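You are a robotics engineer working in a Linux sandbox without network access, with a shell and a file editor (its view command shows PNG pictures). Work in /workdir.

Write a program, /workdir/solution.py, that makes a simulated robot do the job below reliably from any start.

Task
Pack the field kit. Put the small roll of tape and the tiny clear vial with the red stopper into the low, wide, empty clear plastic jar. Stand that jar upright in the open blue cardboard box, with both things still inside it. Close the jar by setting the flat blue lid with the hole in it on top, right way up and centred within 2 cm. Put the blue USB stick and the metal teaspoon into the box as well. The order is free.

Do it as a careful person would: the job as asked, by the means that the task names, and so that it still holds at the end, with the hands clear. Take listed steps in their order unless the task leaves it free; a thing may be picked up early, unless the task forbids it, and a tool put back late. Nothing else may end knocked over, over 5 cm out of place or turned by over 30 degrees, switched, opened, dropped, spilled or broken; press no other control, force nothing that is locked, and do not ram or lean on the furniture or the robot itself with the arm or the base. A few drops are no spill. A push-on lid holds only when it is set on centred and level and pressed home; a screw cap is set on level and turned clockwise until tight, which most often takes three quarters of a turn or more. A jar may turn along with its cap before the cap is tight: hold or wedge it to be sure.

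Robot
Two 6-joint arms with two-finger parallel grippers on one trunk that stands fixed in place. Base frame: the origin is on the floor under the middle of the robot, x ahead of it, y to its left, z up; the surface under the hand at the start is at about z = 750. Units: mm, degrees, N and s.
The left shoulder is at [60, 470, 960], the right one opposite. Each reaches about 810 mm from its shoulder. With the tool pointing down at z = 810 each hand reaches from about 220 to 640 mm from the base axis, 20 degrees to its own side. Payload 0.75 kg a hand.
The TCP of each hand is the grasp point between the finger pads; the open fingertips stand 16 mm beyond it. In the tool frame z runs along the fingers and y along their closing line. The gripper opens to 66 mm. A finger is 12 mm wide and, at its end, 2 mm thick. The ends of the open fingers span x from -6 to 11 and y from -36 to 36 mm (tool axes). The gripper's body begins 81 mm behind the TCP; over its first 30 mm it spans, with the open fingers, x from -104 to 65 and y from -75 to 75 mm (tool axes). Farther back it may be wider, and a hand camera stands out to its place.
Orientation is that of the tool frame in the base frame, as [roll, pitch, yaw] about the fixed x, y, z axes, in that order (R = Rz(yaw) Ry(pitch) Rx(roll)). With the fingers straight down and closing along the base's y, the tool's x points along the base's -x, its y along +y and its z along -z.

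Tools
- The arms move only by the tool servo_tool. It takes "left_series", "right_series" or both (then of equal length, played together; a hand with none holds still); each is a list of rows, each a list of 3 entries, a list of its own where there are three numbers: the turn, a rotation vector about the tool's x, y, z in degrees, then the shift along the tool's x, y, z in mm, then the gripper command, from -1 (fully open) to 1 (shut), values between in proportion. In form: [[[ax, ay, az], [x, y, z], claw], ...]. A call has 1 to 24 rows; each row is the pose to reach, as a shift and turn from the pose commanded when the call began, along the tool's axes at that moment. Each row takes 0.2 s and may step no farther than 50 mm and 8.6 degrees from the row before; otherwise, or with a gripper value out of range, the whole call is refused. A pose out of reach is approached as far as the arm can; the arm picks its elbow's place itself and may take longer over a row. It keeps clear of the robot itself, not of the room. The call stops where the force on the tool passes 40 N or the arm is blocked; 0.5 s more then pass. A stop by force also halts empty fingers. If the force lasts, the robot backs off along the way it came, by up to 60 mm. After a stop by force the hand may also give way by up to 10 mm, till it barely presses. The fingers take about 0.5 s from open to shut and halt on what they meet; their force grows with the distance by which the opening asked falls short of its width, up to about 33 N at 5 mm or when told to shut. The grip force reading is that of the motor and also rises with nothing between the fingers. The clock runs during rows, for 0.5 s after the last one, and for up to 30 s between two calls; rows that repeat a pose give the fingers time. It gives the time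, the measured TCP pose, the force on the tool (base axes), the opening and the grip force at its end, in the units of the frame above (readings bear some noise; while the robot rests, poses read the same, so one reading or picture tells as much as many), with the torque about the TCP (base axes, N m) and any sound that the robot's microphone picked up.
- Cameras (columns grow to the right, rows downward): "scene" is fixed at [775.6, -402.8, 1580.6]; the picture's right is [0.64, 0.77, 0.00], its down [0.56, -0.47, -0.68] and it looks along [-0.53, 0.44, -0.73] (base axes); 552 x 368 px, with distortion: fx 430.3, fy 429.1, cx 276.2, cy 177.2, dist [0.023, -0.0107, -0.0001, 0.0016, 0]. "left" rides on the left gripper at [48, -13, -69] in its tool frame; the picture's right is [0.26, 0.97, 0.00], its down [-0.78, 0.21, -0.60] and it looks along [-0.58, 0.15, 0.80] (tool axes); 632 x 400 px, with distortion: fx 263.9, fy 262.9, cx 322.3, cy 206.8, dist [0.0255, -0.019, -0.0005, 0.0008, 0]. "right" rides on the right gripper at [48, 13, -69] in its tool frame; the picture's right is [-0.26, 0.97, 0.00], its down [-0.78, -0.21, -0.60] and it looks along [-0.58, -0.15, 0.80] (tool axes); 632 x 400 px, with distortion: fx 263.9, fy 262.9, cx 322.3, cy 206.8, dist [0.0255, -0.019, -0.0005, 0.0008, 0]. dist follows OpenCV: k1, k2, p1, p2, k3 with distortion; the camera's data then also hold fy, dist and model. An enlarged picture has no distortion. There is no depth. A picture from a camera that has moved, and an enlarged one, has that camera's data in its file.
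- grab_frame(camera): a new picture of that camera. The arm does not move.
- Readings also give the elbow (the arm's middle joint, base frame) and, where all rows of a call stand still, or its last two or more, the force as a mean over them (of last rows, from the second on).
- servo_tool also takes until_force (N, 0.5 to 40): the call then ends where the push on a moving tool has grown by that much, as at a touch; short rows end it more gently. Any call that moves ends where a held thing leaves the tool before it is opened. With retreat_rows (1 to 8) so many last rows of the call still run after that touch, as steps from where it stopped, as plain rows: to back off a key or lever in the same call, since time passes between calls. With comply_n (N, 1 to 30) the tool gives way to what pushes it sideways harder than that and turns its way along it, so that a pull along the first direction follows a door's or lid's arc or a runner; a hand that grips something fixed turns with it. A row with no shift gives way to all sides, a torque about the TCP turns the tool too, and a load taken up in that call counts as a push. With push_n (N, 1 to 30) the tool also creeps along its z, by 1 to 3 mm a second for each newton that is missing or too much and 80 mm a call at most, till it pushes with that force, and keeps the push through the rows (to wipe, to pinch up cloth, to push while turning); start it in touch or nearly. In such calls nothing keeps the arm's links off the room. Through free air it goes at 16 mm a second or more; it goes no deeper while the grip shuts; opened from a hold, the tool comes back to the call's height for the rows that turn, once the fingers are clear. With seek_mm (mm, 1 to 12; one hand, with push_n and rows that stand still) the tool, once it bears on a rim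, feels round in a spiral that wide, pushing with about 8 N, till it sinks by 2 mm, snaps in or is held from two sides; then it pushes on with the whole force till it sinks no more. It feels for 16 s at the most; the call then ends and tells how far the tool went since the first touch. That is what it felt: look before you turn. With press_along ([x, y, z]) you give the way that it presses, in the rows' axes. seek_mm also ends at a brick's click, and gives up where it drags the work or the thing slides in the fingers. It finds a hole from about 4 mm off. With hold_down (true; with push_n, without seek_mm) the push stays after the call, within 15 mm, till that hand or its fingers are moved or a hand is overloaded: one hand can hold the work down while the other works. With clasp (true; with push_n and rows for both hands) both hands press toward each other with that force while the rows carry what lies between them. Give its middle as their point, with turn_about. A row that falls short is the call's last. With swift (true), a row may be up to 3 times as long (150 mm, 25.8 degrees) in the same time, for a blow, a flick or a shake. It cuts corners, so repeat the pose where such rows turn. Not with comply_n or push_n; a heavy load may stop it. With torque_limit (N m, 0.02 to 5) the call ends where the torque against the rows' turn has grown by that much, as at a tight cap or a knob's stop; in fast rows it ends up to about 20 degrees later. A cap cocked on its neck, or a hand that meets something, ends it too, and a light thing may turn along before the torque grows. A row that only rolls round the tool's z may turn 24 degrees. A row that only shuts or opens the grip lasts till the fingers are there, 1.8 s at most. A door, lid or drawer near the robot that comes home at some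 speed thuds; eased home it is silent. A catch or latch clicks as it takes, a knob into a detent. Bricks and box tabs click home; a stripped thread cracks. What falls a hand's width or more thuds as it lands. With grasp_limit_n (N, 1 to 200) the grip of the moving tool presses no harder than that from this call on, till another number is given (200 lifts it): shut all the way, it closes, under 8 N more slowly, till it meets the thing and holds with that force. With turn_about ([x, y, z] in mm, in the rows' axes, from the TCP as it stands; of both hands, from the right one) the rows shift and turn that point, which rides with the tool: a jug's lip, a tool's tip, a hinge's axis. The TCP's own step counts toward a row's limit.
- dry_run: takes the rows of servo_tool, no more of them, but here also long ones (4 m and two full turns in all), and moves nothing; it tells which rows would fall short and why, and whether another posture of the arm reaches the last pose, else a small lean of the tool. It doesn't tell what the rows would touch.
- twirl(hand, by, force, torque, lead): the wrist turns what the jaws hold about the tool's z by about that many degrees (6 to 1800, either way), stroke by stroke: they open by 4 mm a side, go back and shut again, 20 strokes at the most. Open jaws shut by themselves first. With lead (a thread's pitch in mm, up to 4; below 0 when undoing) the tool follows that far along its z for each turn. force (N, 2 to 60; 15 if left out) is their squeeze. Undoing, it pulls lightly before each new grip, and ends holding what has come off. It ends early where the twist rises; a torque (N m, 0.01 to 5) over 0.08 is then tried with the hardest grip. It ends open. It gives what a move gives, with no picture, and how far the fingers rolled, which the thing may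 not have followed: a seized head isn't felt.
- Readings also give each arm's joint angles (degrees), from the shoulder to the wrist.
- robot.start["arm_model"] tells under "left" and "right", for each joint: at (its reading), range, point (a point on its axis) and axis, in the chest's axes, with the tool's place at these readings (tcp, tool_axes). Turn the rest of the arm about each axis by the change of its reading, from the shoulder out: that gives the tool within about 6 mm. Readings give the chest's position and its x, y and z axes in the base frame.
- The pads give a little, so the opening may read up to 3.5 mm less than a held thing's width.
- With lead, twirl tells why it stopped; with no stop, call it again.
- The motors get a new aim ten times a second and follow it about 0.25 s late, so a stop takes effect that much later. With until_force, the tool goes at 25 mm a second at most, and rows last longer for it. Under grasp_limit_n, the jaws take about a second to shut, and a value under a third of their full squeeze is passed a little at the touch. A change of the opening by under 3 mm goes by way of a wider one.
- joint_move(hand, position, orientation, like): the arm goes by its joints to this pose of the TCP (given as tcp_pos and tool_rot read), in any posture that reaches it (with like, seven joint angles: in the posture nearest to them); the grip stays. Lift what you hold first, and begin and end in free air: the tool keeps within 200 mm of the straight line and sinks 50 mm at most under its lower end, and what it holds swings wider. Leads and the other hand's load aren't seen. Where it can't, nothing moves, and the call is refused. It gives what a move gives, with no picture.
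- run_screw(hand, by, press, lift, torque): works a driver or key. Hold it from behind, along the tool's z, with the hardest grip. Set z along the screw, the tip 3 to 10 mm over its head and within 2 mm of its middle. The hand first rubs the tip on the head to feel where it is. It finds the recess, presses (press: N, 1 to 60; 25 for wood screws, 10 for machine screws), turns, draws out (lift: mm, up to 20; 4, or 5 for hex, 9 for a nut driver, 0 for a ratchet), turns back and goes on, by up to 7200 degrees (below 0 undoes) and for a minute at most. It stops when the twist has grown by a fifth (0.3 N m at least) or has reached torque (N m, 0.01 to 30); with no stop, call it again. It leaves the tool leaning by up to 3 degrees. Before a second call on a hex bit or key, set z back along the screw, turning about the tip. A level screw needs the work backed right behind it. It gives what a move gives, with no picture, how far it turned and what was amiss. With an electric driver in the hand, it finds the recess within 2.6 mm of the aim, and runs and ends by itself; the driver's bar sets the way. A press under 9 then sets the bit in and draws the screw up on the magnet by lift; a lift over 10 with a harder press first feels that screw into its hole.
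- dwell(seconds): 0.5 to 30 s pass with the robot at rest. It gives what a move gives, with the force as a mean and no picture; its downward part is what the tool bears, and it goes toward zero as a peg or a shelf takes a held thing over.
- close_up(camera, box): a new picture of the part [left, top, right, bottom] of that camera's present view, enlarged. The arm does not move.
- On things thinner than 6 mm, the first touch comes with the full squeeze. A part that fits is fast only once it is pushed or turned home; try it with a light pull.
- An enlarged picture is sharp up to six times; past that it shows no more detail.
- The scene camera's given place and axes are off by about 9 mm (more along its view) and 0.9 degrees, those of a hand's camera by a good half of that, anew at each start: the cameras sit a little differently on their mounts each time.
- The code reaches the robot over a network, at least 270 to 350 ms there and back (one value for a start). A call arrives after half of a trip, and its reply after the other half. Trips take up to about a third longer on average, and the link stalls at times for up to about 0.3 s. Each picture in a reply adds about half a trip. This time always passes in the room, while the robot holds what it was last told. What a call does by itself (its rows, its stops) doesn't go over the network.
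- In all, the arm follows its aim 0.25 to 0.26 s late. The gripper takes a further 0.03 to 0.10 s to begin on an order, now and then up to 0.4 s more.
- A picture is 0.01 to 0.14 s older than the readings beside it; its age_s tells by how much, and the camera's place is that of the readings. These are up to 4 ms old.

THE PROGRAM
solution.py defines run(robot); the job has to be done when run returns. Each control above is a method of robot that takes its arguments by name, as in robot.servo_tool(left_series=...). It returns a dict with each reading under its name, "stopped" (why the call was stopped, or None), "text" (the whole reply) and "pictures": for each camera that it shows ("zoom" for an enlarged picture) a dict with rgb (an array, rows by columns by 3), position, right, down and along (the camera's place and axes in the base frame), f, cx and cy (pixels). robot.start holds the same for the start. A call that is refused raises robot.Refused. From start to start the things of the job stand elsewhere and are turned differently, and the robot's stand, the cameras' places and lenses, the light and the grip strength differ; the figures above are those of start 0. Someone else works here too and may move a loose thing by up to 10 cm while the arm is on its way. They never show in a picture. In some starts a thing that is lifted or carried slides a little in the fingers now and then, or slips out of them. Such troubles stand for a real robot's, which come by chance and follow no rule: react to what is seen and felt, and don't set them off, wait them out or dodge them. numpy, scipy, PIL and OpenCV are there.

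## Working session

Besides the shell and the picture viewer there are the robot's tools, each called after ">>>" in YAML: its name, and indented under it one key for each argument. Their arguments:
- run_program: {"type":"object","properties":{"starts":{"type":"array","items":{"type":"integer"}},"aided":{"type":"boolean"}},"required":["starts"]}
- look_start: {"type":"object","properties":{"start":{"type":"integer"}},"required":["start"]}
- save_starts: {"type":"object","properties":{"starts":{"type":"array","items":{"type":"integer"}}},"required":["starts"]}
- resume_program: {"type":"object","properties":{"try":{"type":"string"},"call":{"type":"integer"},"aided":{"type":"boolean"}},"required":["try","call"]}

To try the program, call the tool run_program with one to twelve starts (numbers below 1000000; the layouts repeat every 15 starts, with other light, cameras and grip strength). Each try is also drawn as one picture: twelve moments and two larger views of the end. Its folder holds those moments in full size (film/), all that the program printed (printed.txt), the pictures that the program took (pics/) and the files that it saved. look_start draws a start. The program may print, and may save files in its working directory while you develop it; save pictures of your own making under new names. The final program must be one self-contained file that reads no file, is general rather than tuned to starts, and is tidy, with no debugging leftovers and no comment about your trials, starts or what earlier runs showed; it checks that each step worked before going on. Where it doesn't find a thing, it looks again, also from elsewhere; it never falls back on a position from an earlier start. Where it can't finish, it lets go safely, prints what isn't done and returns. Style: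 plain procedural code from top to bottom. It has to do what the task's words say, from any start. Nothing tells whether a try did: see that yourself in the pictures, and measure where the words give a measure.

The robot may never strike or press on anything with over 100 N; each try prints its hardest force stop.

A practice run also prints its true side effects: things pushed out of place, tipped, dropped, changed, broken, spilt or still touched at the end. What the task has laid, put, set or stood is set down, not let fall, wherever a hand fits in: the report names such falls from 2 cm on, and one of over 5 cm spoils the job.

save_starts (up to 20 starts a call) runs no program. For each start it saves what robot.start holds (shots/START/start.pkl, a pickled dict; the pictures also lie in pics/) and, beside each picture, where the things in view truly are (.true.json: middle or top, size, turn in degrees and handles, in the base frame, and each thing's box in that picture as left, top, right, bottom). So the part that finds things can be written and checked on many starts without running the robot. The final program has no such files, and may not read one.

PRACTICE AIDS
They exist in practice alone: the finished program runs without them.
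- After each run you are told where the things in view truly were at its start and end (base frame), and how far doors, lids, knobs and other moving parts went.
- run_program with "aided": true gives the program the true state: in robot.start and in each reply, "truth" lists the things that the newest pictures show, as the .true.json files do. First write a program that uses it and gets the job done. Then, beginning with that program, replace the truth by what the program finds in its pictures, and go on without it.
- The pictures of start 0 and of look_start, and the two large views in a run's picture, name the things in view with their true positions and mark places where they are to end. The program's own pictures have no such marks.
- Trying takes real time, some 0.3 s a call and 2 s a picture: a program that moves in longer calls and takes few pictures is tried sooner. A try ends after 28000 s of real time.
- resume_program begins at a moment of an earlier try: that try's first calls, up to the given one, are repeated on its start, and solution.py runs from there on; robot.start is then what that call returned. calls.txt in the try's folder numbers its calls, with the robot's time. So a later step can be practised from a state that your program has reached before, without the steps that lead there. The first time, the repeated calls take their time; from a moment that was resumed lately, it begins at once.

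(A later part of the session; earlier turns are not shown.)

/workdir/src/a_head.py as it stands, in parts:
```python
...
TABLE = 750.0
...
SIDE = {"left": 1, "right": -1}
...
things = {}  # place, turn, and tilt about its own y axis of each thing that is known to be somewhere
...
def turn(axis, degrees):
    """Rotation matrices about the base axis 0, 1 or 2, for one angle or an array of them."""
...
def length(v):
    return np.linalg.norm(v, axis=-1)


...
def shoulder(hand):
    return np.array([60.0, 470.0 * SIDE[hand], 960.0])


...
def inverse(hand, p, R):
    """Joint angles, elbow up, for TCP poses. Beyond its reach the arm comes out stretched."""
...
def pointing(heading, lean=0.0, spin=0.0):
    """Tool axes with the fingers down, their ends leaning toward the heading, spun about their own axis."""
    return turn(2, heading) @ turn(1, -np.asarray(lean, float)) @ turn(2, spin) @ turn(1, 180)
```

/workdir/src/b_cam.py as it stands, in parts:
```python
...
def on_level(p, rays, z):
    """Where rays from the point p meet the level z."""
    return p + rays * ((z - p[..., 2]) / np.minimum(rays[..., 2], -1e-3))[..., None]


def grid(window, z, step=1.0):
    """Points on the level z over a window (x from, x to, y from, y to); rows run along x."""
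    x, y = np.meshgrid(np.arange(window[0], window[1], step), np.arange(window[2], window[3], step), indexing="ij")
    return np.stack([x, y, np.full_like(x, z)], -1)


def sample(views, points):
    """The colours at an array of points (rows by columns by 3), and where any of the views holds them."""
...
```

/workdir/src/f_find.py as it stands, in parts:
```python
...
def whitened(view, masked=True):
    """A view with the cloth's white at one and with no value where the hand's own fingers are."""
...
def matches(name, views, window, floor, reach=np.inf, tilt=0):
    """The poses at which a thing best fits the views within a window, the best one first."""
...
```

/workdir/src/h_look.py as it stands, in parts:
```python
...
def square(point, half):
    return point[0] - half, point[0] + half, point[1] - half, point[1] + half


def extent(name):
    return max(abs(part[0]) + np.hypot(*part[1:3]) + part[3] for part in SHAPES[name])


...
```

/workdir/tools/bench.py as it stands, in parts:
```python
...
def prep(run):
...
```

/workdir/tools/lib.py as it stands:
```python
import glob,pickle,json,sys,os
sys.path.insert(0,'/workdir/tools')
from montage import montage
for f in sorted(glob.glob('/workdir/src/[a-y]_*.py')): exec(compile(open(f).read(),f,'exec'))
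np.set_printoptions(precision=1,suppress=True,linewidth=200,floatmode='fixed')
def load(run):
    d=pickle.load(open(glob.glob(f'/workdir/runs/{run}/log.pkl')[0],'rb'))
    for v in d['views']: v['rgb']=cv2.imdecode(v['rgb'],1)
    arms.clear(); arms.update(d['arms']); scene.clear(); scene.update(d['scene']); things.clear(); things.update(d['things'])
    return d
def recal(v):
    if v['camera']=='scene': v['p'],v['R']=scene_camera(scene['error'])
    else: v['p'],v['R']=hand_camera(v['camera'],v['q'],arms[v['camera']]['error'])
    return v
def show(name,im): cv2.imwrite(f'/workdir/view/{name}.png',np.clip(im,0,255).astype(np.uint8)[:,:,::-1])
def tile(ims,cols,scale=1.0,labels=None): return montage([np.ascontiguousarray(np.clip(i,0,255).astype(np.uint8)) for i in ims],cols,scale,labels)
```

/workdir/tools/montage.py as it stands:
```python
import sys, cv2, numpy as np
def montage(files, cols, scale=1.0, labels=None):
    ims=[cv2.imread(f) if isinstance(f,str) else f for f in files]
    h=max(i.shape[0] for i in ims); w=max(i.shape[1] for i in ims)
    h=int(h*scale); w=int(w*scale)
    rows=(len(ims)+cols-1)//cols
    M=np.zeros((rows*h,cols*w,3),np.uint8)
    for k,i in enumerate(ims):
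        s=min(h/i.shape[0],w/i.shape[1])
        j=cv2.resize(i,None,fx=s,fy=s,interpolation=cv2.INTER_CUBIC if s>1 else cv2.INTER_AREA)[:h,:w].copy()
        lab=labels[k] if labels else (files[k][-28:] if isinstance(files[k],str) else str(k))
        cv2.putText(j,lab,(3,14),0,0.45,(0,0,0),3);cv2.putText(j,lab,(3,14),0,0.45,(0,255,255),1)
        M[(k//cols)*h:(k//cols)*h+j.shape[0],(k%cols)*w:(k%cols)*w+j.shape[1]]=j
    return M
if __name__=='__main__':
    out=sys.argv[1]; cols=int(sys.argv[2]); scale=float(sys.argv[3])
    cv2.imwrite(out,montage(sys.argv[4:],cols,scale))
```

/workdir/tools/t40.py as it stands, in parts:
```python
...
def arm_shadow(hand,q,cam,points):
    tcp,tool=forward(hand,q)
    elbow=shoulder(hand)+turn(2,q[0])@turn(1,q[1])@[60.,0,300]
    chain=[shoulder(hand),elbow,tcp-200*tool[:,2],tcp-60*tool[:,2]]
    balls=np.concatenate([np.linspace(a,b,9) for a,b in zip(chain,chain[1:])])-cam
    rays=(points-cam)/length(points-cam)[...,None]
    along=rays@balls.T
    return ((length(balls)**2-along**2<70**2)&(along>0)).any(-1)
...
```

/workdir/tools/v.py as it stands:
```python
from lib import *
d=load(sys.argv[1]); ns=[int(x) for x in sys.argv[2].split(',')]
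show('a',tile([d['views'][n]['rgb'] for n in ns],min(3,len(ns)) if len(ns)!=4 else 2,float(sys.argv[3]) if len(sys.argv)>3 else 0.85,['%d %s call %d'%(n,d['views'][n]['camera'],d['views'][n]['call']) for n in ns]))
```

```bash
cd /workdir/tools; python3 - <<'E'
from lib import *
def V(r):
    d=pickle.load(open(f'../runs/{r}/log.pkl','rb')); return d['scene']['view']
def ray(v,u,w): 
    r=np.array([(u/0.95-v['K'][0,2])/v['K'][0,0],(w/0.95-v['K'][1,2])/v['K'][1,1],1])@v['R'].T; return r/length(r)
for r,u,w in [('008_start35',490,102),('011_start51',995-524,105),('006_start28',1458-1048,65)]:
    v=V(r); print('lamp base',on_level(v['p'],ray(v,u,w),760))
a,b=V('008_start37'),V('008_start36')
ra,rb=ray(a,55,410-349),ray(b,1570-1048,785-698)
t=np.linalg.lstsq(np.c_[ra,-rb],b['p']-a['p'],rcond=None)[0]; print(a['p']+t[0]*ra,b['p']+t[1]*rb)
# top views of both sides
ims=[]
for r in ['006_start28','008_start35','011_start51','008_start37','015_start54','007_start31']:
    v=V(r); rgb,seen=sample([v],grid((0,900,-1100,1100),TABLE,4)); rgb=np.ascontiguousarray(rgb)
    for s in (1,-1): cv2.circle(rgb,(int((470*s+1100)/4),15),100,(255,0,0),1)
    ims.append(rgb)
show('a',tile(ims,2,1.3))
E
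```

```text
lamp base [694.7 670.9 760.0]
lamp base [709.9 656.2 760.0]
lamp base [716.4 684.2 760.0]
[ 623.8  330.5 1279.1] [ 594.1  321.9 1280.8]
```

View /workdir/view/a.png

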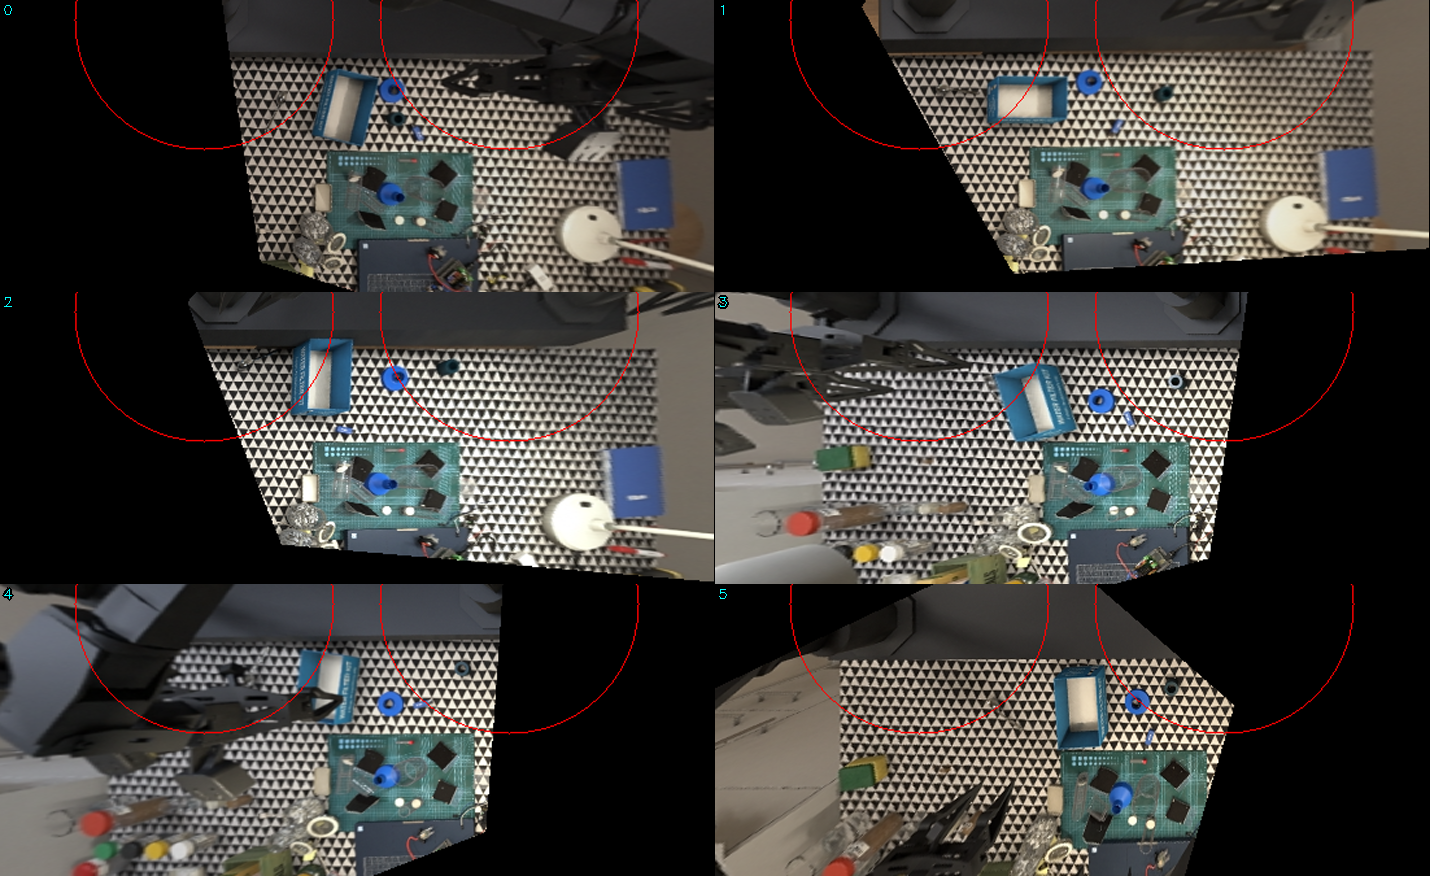

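```bash
cd /workdir/tools; grep -n -B6 -A12 "sighted box = None" ../runs/015_start52/trace.txt | head -50; grep -c "sighted box = None" ../runs/01*/trace.txt | grep -v ":0"; grep -h "sighted box = 0" ../runs/01[15]*/trace.txt | awk '{print $4}' | sort -n | head -12 | tr '\n' ' '; python3 v.py 015_start52 41,42,43 0.8
```

```text
40- sighted jar = 0.73 [566.0 184.2 753.0] y0 d[ 2.2 -0.8  0.0] v40
41- lower left = True w21.5 miss[-0.5 -0.1 -0.4]
42- sighted jar = 0.80 [566.0 184.5 753.0] y0 d[0.0 0.2 0.0] v41
43- lower left = True w21.5 miss[-0.1  0.1 -1.8]
44- pick_up jar left = True w3.4
45- best_end left = [289.7 -74.1 752.0] y306 
46: sighted box = None  v42
47- take_home left = False 
48- > put_aside left call 153
49-  best_end left = [260.0  30.0 750.0] y300 
50-  lower left = True w3.4 miss[-0.2  0.5 -0.4]
51-  let_go left = None w65.8
52-> pack jar call 165
53- plan jar = cost 16 right lean 0 tip 0 y240 
54- sighted jar = 0.53 [261.5  30.4 750.0] y0 d[1.8 0.0 0.4] v43
55- lower right = True w22.0 miss[ 0.6  0.3 -0.1]
56- sighted jar = 0.62 [261.8  29.9 750.0] y0 d[ 0.2 -0.5  0.0] v44
57- lower right = True w22.0 miss[ 0.4 -0.0 -0.4]
58- pick_up jar right = True w2.2
../runs/015_start52/trace.txt:1
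0.50 0.52 0.54 0.60 0.61 0.61 0.63 0.63 0.63 0.63 0.64 0.66 
```

View /workdir/view/a.png

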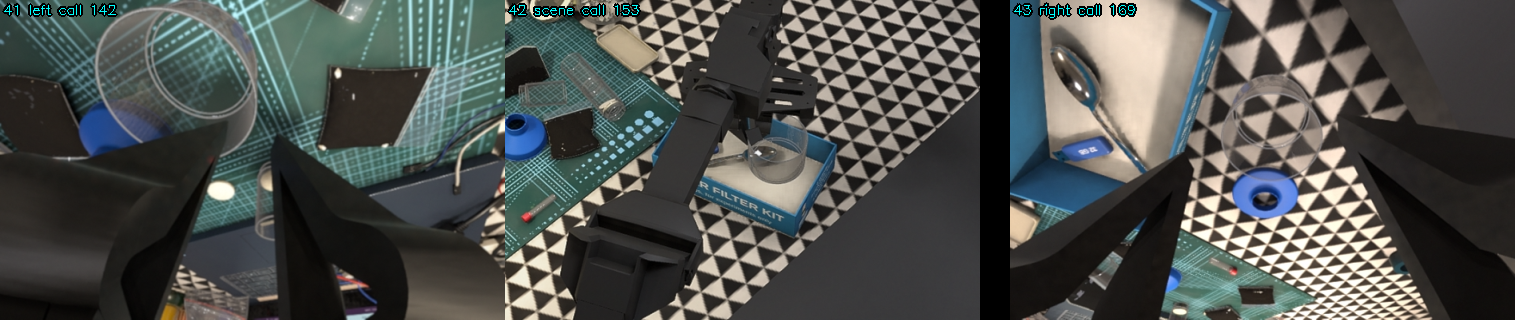

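```bash
cd /workdir/tools; cat > t41.py <<'E'
from bench import *
from multiprocessing import Pool
def balls(hand,p,R):
    q=inverse(hand,p,R)
    elbow=shoulder(hand)+turn(2,q[0])@turn(1,q[1])@[60.,0,300]
    chain=[shoulder(hand),elbow,p-200*R[:,2],p-60*R[:,2]]
    return np.concatenate([np.linspace(a,b,9) for a,b in zip(chain,chain[1:])])
def masked(v,rad):
    w=whitened(v); rgb=w['rgb'].copy()
    for h in SIDE:
        (p,R),_=v['tools'][h]
        for b in (balls(h,p,R)-v['p'])@v['R']:
            if b[2]>50:
                u=v['K'][:2]@(b/b[2]); cv2.circle(rgb,(int(u[0]),int(u[1])),int(rad*v['K'][0,0]/b[2]),[np.nan]*3,-1)
    return dict(w,rgb=rgb)
def job(r):
    d=prep(r); V=d['views']; out=[]
    for i,v in enumerate(V):
        if 'check_box' not in v['stack']: continue
        things.clear(); things.update(v['things']); at=things['box']['at']
        nxt=V[i+1]['things'].get('box',things['box'])['at'] if i+1<len(V) else at
        def f(views,reach=130):
            m=matches('box',views,square(at,reach+35+extent('box')),TABLE,reach)
            if not m: return ' none          '
            bad=[x['score'] for x in m if length(x['at']-m[0]['at'])>10]
            return '%.2f/%.2f d%4.1f'%(m[0]['score'],max(bad+[0]),length(m[0]['at']-nxt))
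        hv=next((w for w in V[i+1:i+2] if 'check_grip' in w['stack']),None)
        out.append('%s v%d moved%3.0f  plain %s  mask %s  hand %s'%(r,v['n'],length(nxt-at),f([whitened(v)]),f([masked(v,45)]),f([whitened(hv)]) if hv else ''))
    return out
if __name__=='__main__':
  rs=[r.split('/')[-1] for r in sorted(glob.glob('../runs/01[15]_start*')+glob.glob('../runs/007_start31')+glob.glob('../runs/008_start37'))]
  with Pool(4) as P:
    for o in P.imap(job,rs): print('\n'.join(o),flush=True)
E
nproc; OMP_NUM_THREADS=1 python3 t41.py
```

```text
2
007_start31 v33 moved  0  plain 0.81/0.56 d 0.2  mask 0.89/0.59 d 0.4  hand 0.41/0.40 d 1.4
007_start31 v49 moved  0  plain 0.89/0.58 d 0.2  mask 0.92/0.58 d 0.2  hand 0.34/0.31 d 2.7
007_start31 v54 moved  0  plain 0.80/0.50 d 0.2  mask 0.89/0.54 d 0.2  hand 0.54/0.44 d 0.2
007_start31 v60 moved  0  plain 0.80/0.51 d 0.2  mask 0.92/0.57 d 0.2  hand 0.63/0.47 d 1.0
007_start31 v66 moved  0  plain 0.81/0.49 d 0.2  mask 0.91/0.55 d 0.2  hand 0.66/0.50 d 0.4
007_start31 v72 moved  0  plain 0.80/0.49 d 0.2  mask 0.91/0.55 d 0.2  hand 0.68/0.48 d 1.0
008_start37 v39 moved  0  plain 0.79/0.49 d 0.2  mask 0.81/0.50 d 0.2  hand 0.33/0.32 d 4.3
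008_start37 v44 moved  0  plain 0.79/0.51 d 0.2  mask 0.79/0.51 d 0.2  hand 0.46/0.36 d 2.0
008_start37 v49 moved  0  plain 0.75/0.45 d 0.2  mask 0.75/0.45 d 0.2  hand 0.42/0.34 d 2.5
008_start37 v65 moved  0  plain 0.74/0.45 d 0.2  mask 0.79/0.49 d 0.2  hand 0.31/0.24 d 0.5
008_start37 v71 moved  0  plain 0.74/0.43 d 0.4  mask 0.79/0.43 d 0.4  hand 0.50/0.37 d 1.1
008_start37 v77 moved  0  plain 0.72/0.39 d 0.2  mask 0.73/0.49 d 0.2  hand 0.14/0.13 d 7.2
011_start38 v28 moved  0  plain 0.78/0.56 d 0.4  mask 0.87/0.63 d 0.4  hand 0.36/0.36 d48.2
011_start38 v34 moved  0  plain 0.70/0.50 d 0.6  mask 0.80/0.57 d 0.6  hand 0.29/0.26 d 3.4
011_start38 v39 moved  0  plain 0.87/0.55 d 0.6  mask 0.87/0.55 d 0.6  hand 0.45/0.33 d 1.4
011_start38 v46 moved  0  plain 0.85/0.57 d 0.6  mask 0.85/0.57 d 0.6  hand 0.51/0.38 d 2.1
011_start38 v52 moved  0  plain 0.86/0.60 d 0.6  mask 0.86/0.60 d 0.6  hand 0.55/0.35 d 1.1
011_start38 v67 moved  0  plain 0.84/0.57 d 0.6  mask 0.84/0.57 d 0.6  hand 0.48/0.36 d 1.1
011_start39 v28 moved  0  plain 0.75/0.53 d 0.2  mask 0.83/0.56 d 0.2  hand 0.31/0.31 d15.5
011_start39 v33 moved  0  plain 0.82/0.51 d 0.2  mask 0.88/0.57 d 0.2  hand 0.49/0.42 d 1.6
011_start39 v35 moved  0  plain 0.81/0.51 d 0.2  mask 0.89/0.57 d 0.2  hand 0.51/0.43 d 1.6
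011_start39 v40 moved  0  plain 0.86/0.56 d 0.2  mask 0.86/0.56 d 0.2  hand 0.46/0.44 d 1.4
011_start39 v203 moved  0  plain 0.85/0.57 d 0.2  mask 0.88/0.57 d 0.2  hand 0.33/0.26 d 3.2
011_start40 v32 moved  0  plain 0.67/0.46 d 0.2  mask 0.77/0.52 d 0.2  hand 0.36/0.36 d39.5
011_start40 v48 moved  0  plain 0.74/0.49 d 0.4  mask 0.86/0.60 d 0.2  hand 0.58/0.37 d 0.7
011_start40 v53 moved  0  plain 0.80/0.59 d 0.2  mask 0.87/0.63 d 0.2  hand 0.59/0.41 d 1.9
011_start40 v59 moved  0  plain 0.86/0.59 d 0.4  mask 0.89/0.61 d 0.2  hand 0.43/0.37 d 1.2
011_start40 v65 moved  0  plain 0.83/0.60 d 0.4  mask 0.90/0.63 d 0.2  hand 0.67/0.47 d 0.6
011_start41 v40 moved  0  plain 0.72/0.53 d 0.5  mask 0.85/0.59 d 0.5  hand 0.38/0.37 d 4.1
011_start41 v45 moved  0  plain 0.70/0.53 d 0.5  mask 0.85/0.61 d 0.5  hand 0.49/0.41 d 1.5
011_start41 v50 moved  0  plain 0.87/0.60 d 0.5  mask 0.87/0.60 d 0.5  hand 0.51/0.41 d 2.5
011_start41 v56 moved  0  plain 0.84/0.61 d 0.5  mask 0.90/0.61 d 0.5  hand 0.55/0.45 d 2.5
011_start41 v62 moved  0  plain 0.87/0.58 d 0.5  mask 0.93/0.65 d 0.5  hand 0.55/0.37 d 1.5
011_start41 v68 moved  0  plain 0.85/0.60 d 0.5  mask 0.92/0.60 d 0.5  hand 0.43/0.35 d 0.7
011_start42 v43 moved  0  plain 0.64/0.44 d 0.2  mask 0.75/0.52 d 0.2  hand 0.33/0.33 d 4.2
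011_start42 v48 moved  0  plain 0.68/0.52 d 0.2  mask 0.80/0.62 d 0.2  hand 0.32/0.26 d 0.9
011_start42 v53 moved  0  plain 0.74/0.54 d 0.2  mask 0.86/0.65 d 0.4  hand 0.38/0.31 d 1.7
011_start42 v60 moved  0  plain 0.78/0.61 d 0.4  mask 0.88/0.67 d 0.4  hand 0.43/0.34 d 1.3
011_start42 v66 moved  0  plain 0.76/0.58 d 0.4  mask 0.87/0.66 d 0.4  hand 0.47/0.36 d 1.2
011_start42 v72 moved  0  plain 0.75/0.60 d 0.4  mask 0.85/0.65 d 0.4  hand 0.30/0.29 d 1.4
011_start43 v31 moved  0  plain 0.66/0.54 d 0.2  mask 0.78/0.63 d 0.2  hand 0.43/0.40 d 4.9
011_start43 v36 moved  0  plain 0.60/0.52 d 0.2  mask 0.75/0.62 d 0.2  hand 0.33/0.26 d 4.2
011_start43 v41 moved  0  plain 0.85/0.61 d 0.2  mask 0.89/0.61 d 0.2  hand 0.49/0.43 d 1.7
011_start43 v47 moved  0  plain 0.86/0.60 d 0.2  mask 0.86/0.60 d 0.2  hand 0.65/0.44 d 1.5
011_start43 v53 moved  0  plain 0.87/0.61 d 0.2  mask 0.91/0.62 d 0.2  hand 0.49/0.41 d 2.5
011_start43 v59 moved  0  plain 0.84/0.63 d 0.2  mask 0.89/0.63 d 0.2  hand 0.50/0.35 d 3.2
011_start44 v30 moved  0  plain 0.86/0.49 d 0.4  mask 0.93/0.54 d 0.4  hand 0.28/0.28 d38.7
011_start44 v35 moved  0  plain 0.85/0.55 d 0.2  mask 0.93/0.60 d 0.4  hand 0.46/0.33 d 2.1
011_start44 v40 moved  0  plain 0.85/0.57 d 0.4  mask 0.85/0.60 d 0.4  hand 0.45/0.40 d 3.4
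011_start44 v46 moved  0  plain 0.82/0.57 d 0.2  mask 0.86/0.62 d 0.2  hand 0.57/0.38 d 2.0
011_start44 v52 moved  0  plain 0.87/0.59 d 0.4  mask 0.88/0.62 d 0.2  hand 0.33/0.30 d 0.9
011_start44 v58 moved  0  plain 0.81/0.58 d 0.2  mask 0.81/0.59 d 0.2  hand 
011_start44 v79 moved  0  plain 0.81/0.56 d 0.6  mask 0.81/0.59 d 0.6  hand 
011_start47 v30 moved  0  plain 0.67/0.41 d 0.2  mask 0.76/0.44 d 0.2  hand 0.54/0.42 d 1.0
011_start47 v35 moved  0  plain 0.75/0.45 d 0.2  mask 0.85/0.51 d 0.2  hand 0.49/0.42 d 0.9
011_start47 v40 moved  0  plain 0.88/0.55 d 0.2  mask 0.88/0.55 d 0.2  hand 0.44/0.40 d 0.5
011_start47 v46 moved  0  plain 0.86/0.53 d 0.2  mask 0.91/0.54 d 0.2  hand 0.38/0.28 d 1.7
011_start47 v52 moved  0  plain 0.82/0.48 d 0.2  mask 0.90/0.53 d 0.2  hand 0.46/0.40 d 1.8
011_start47 v58 moved  0  plain 0.81/0.48 d 0.2  mask 0.90/0.55 d 0.2  hand 0.60/0.37 d 1.6
011_start51 v30 moved  0  plain 0.85/0.48 d 0.2  mask 0.90/0.55 d 0.2  hand 0.33/0.33 d33.6
011_start51 v35 moved  0  plain 0.85/0.53 d 0.2  mask 0.85/0.53 d 0.2  hand 0.45/0.37 d 2.0
011_start51 v40 moved  0  plain 0.85/0.55 d 0.2  mask 0.85/0.55 d 0.2  hand 0.47/0.43 d 2.7
011_start51 v46 moved  0  plain 0.78/0.51 d 0.2  mask 0.78/0.51 d 0.2  hand 0.42/0.32 d 1.6
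011_start51 v52 moved  0  plain 0.82/0.52 d 0.2  mask 0.82/0.52 d 0.2  hand 0.56/0.37 d 1.8
011_start51 v58 moved  0  plain 0.76/0.49 d 0.4  mask 0.76/0.49 d 0.4  hand 0.47/0.37 d 2.8
015_start45 v28 moved  0  plain 0.63/0.50 d 0.2  mask 0.76/0.57 d 0.2  hand 0.32/0.31 d60.0
015_start45 v33 moved  0  plain 0.63/0.49 d 0.2  mask 0.72/0.60 d 0.4  hand 0.76/0.52 d 1.6
015_start45 v38 moved  0  plain 0.85/0.59 d 0.2  mask 0.85/0.59 d 0.2  hand 0.51/0.43 d 2.2
015_start45 v44 moved  0  plain 0.75/0.56 d 0.2  mask 0.81/0.56 d 0.2  hand 0.60/0.48 d 2.2
015_start45 v50 moved  0  plain 0.81/0.58 d 0.2  mask 0.87/0.61 d 0.2  hand 0.55/0.37 d 1.5
015_start45 v56 moved  0  plain 0.81/0.57 d 0.2  mask 0.87/0.59 d 0.2  hand 0.55/0.43 d 1.7
015_start46 v88 moved  0  plain 0.79/0.53 d 0.4  mask 0.84/0.56 d 0.2  hand 0.42/0.41 d 4.4
015_start46 v103 moved  0  plain 0.85/0.57 d 0.2  mask 0.85/0.57 d 0.2  hand 0.30/0.28 d 3.2
015_start46 v119 moved  0  plain 0.77/0.46 d 0.2  mask 0.83/0.48 d 0.4  hand 0.50/0.42 d 1.0
015_start46 v135 moved  0  plain 0.78/0.45 d 0.2  mask 0.86/0.50 d 0.2  hand 0.57/0.45 d 2.2
015_start46 v153 moved  0  plain 0.76/0.43 d 0.2  mask 0.86/0.49 d 0.4  hand 0.32/0.28 d 3.4
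015_start46 v169 moved  0  plain 0.77/0.47 d 0.2  mask 0.85/0.51 d 0.2  hand 0.56/0.42 d 2.1
015_start48 v32 moved  0  plain 0.71/0.40 d 0.2  mask 0.78/0.45 d 0.2  hand 0.52/0.30 d 2.0
015_start48 v37 moved  0  plain 0.63/0.42 d 0.4  mask 0.71/0.47 d 0.4  hand 0.65/0.44 d 2.1
015_start48 v42 moved  0  plain 0.81/0.49 d 0.2  mask 0.81/0.49 d 0.2  hand 0.34/0.22 d 2.5
015_start48 v48 moved  0  plain 0.70/0.37 d 0.2  mask 0.81/0.48 d 0.2  hand 0.39/0.33 d 2.7
015_start48 v54 moved  0  plain 0.61/0.37 d 0.4  mask 0.73/0.47 d 0.4  hand 0.49/0.38 d 1.2
015_start48 v60 moved  0  plain 0.63/0.39 d 0.4  mask 0.73/0.47 d 0.4  hand 0.54/0.41 d 1.4
015_start49 v32 moved  0  plain 0.74/0.47 d 0.5  mask 0.83/0.52 d 0.5  hand 0.43/0.43 d 4.4
015_start49 v37 moved  0  plain 0.81/0.54 d 0.5  mask 0.88/0.56 d 0.5  hand 0.53/0.40 d 1.2
015_start49 v42 moved  0  plain 0.86/0.57 d 0.5  mask 0.86/0.57 d 0.5  hand 0.33/0.30 d 0.4
015_start49 v48 moved  0  plain 0.82/0.59 d 0.5  mask 0.84/0.59 d 0.5  hand 0.38/0.34 d 1.4
015_start49 v54 moved  0  plain 0.85/0.58 d 0.5  mask 0.87/0.58 d 0.5  hand 0.56/0.42 d 1.5
015_start49 v60 moved  0  plain 0.80/0.60 d 0.5  mask 0.82/0.60 d 0.5  hand 0.57/0.43 d 0.4
015_start50 v28 moved  0  plain 0.77/0.41 d 0.2  mask 0.86/0.46 d 0.2  hand 0.53/0.35 d 0.7
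015_start50 v33 moved  0  plain 0.82/0.42 d 0.2  mask 0.89/0.55 d 0.2  hand 0.28/0.20 d 1.5
015_start50 v38 moved  0  plain 0.82/0.36 d 1.0  mask 0.82/0.40 d 1.0  hand 0.35/0.27 d 1.6
015_start50 v45 moved  0  plain 0.82/0.38 d 0.9  mask 0.87/0.44 d 0.9  hand 0.49/0.33 d 1.6
015_start50 v51 moved  0  plain 0.83/0.53 d 1.0  mask 0.87/0.55 d 1.0  hand 0.33/0.27 d 3.4
015_start50 v57 moved  0  plain 0.80/0.38 d 0.9  mask 0.82/0.40 d 0.9  hand 0.34/0.32 d 2.8
015_start52 v32 moved  0  plain 0.71/0.47 d 0.2  mask 0.77/0.53 d 0.2  hand 0.40/0.38 d 2.5
015_start52 v37 moved  0  plain 0.52/0.41 d 0.2  mask 0.73/0.55 d 0.2  hand 0.52/0.38 d 0.9
015_start52 v42 moved  0  plain 0.50/0.36 d 0.2  mask 0.55/0.44 d 0.2  hand 
015_start52 v45 moved  0  plain 0.79/0.53 d 0.2  mask 0.82/0.54 d 0.2  hand 0.43/0.38 d 1.4
015_start52 v51 moved  0  plain 0.61/0.35 d 0.2  mask 0.53/0.37 d 0.2  hand 0.43/0.30 d 0.4
015_start52 v57 moved  0  plain 0.50/0.37 d 0.2  mask 0.48/0.41 d 0.2  hand 0.43/0.31 d 1.4
015_start52 v63 moved  0  plain 0.54/0.32 d 0.4  mask 0.42/0.41 d 0.4  hand 0.18/0.15 d13.0
015_start53 v32 moved  0  plain 0.80/0.50 d 0.2  mask 0.84/0.52 d 0.2  hand 0.36/0.36 d 3.4
015_start53 v37 moved  0  plain 0.72/0.46 d 0.4  mask 0.82/0.51 d 0.4  hand 0.26/0.25 d 4.4
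015_start53 v42 moved  0  plain 0.82/0.55 d 0.2  mask 0.82/0.55 d 0.2  hand 0.31/0.23 d 2.6
015_start53 v49 moved  0  plain 0.82/0.57 d 0.2  mask 0.86/0.58 d 0.4  hand 0.40/0.25 d 0.6
015_start53 v55 moved  0  plain 0.81/0.57 d 0.2  mask 0.85/0.59 d 0.2  hand 0.20/0.20 d76.2
015_start53 v62 moved  0  plain 0.78/0.54 d 0.4  mask 0.82/0.56 d 0.2  hand 0.49/0.37 d 2.5
015_start54 v28 moved  0  plain 0.80/0.46 d 0.2  mask 0.83/0.47 d 0.2  hand 0.31/0.31 d49.5
015_start54 v33 moved  0  plain 0.78/0.48 d 0.2  mask 0.85/0.53 d 0.2  hand 0.66/0.48 d 0.9
015_start54 v38 moved  0  plain 0.78/0.48 d 0.2  mask 0.78/0.48 d 0.2  hand 0.44/0.37 d 1.7
015_start54 v44 moved  0  plain 0.78/0.44 d 0.2  mask 0.84/0.46 d 0.2  hand 0.50/0.41 d 2.2
015_start54 v50 moved  0  plain 0.75/0.43 d 0.2  mask 0.83/0.46 d 0.2  hand 0.30/0.29 d65.7
015_start54 v56 moved  0  plain 0.76/0.42 d 0.2  mask 0.82/0.46 d 0.2  hand 0.27/0.24 d 9.5
```

```bash
cd /workdir/tools; cat > t42.py <<'E'
from t40 import *
pts=grid((220,640,-400,420),TABLE,20).reshape(-1,3)
C=[(0,170),(30,320),(60,170),(60,320),(90,320),(-25,320)]
print(C)
for dist,z in ((600,1400),(750,1350),(750,1600),(1000,1570)):
  for az in range(80,181,12):
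    cam=np.array([400,50,0])+turn(2,az)@[dist,0,z]
    out=[]
    for h,rad in C:
        p=shoulder('left')+turn(2,h)@[rad,0,0]
        out.append('%3.0f'%(100*arm_shadow('left',inverse('left',p,pointing(h)),cam,pts).mean()))
    s=arm_shadow('left',inverse('left',np.array([320,270,1090.]),pointing(0)),cam,pts).mean()
    print(az,cam.round(),'start %3.0f |'%(100*s),*out)
E
python3 t42.py
```

```text
[(0, 170), (30, 320), (60, 170), (60, 320), (90, 320), (-25, 320)]
80 [ 504.0  641.0 1400.0] start   1 |   0   0   0   0   0  18
92 [ 379.0  650.0 1400.0] start  17 |   1   2   0   0   0  48
104 [ 255.0  632.0 1400.0] start  33 |  20  16   0   0   0  71
116 [ 137.0  589.0 1400.0] start  52 |  47  50   1   6   0  80
128 [  31.0  523.0 1400.0] start  98 |  37  59  25  47  35  91
140 [ -60.0  436.0 1400.0] start  22 |  11   5  74   1   0  19
152 [-130.0  332.0 1400.0] start   0 |   0   0  26   0   0   4
164 [-177.0  215.0 1400.0] start   0 |   0   0   0   0   0   2
176 [-199.0   92.0 1400.0] start   0 |   0   0   0   0   0   0
80 [ 530.0  789.0 1350.0] start   0 |   0   1   0   0   0  15
92 [ 374.0  800.0 1350.0] start   2 |   2  39   0   0   0  39
104 [ 219.0  778.0 1350.0] start   5 |  49  98   0  11   0  48
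116 [  71.0  724.0 1350.0] start  21 |  89  87  76 100  46  55
128 [ -62.0  641.0 1350.0] start  81 |  97  80 100  88  96  80
140 [-175.0  532.0 1350.0] start  30 |  88  22  89  21  21  29
152 [-262.0  402.0 1350.0] start   3 |   2   0  21   0   0   3
164 [-321.0  257.0 1350.0] start   0 |   0   0   0   0   0   0
176 [-348.0  102.0 1350.0] start   0 |   0   0   0   0   0   0
80 [ 530.0  789.0 1600.0] start   4 |   0   1   0   0   0  18
92 [ 374.0  800.0 1600.0] start  21 |   3   7   0   0   0  36
104 [ 219.0  778.0 1600.0] start  38 |  16  19   0   0   0  53
116 [  71.0  724.0 1600.0] start  57 |  30  35   5  12   0  55
128 [ -62.0  641.0 1600.0] start  57 |  34  38  22  27  20  49
140 [-175.0  532.0 1600.0] start  32 |  20  17  36  14  12  27
152 [-262.0  402.0 1600.0] start   6 |   2   0  27   0   0   9
164 [-321.0  257.0 1600.0] start   0 |   0   0   4   0   0   4
176 [-348.0  102.0 1600.0] start   0 |   0   0   0   0   0   2
80 [ 574.0 1035.0 1570.0] start   1 |   0   5   0   0   0  17
92 [ 365.0 1049.0 1570.0] start   9 |   6  31   0   0   0  35
104 [ 158.0 1020.0 1570.0] start  13 |  40  73   5  20   0  49
116 [ -38.0  949.0 1570.0] start  40 |  72  85  51  86  44  62
128 [-216.0  838.0 1570.0] start  57 |  82  57  97  65  73  59
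140 [-366.0  693.0 1570.0] start  33 |  57  29  72  28  29  32
152 [-483.0  519.0 1570.0] start  12 |  16   9  30   8   8  12
164 [-561.0  326.0 1570.0] start   0 |   0   0   5   0   0   0
176 [-598.0  120.0 1570.0] start   0 |   0   0   0   0   0   0
```

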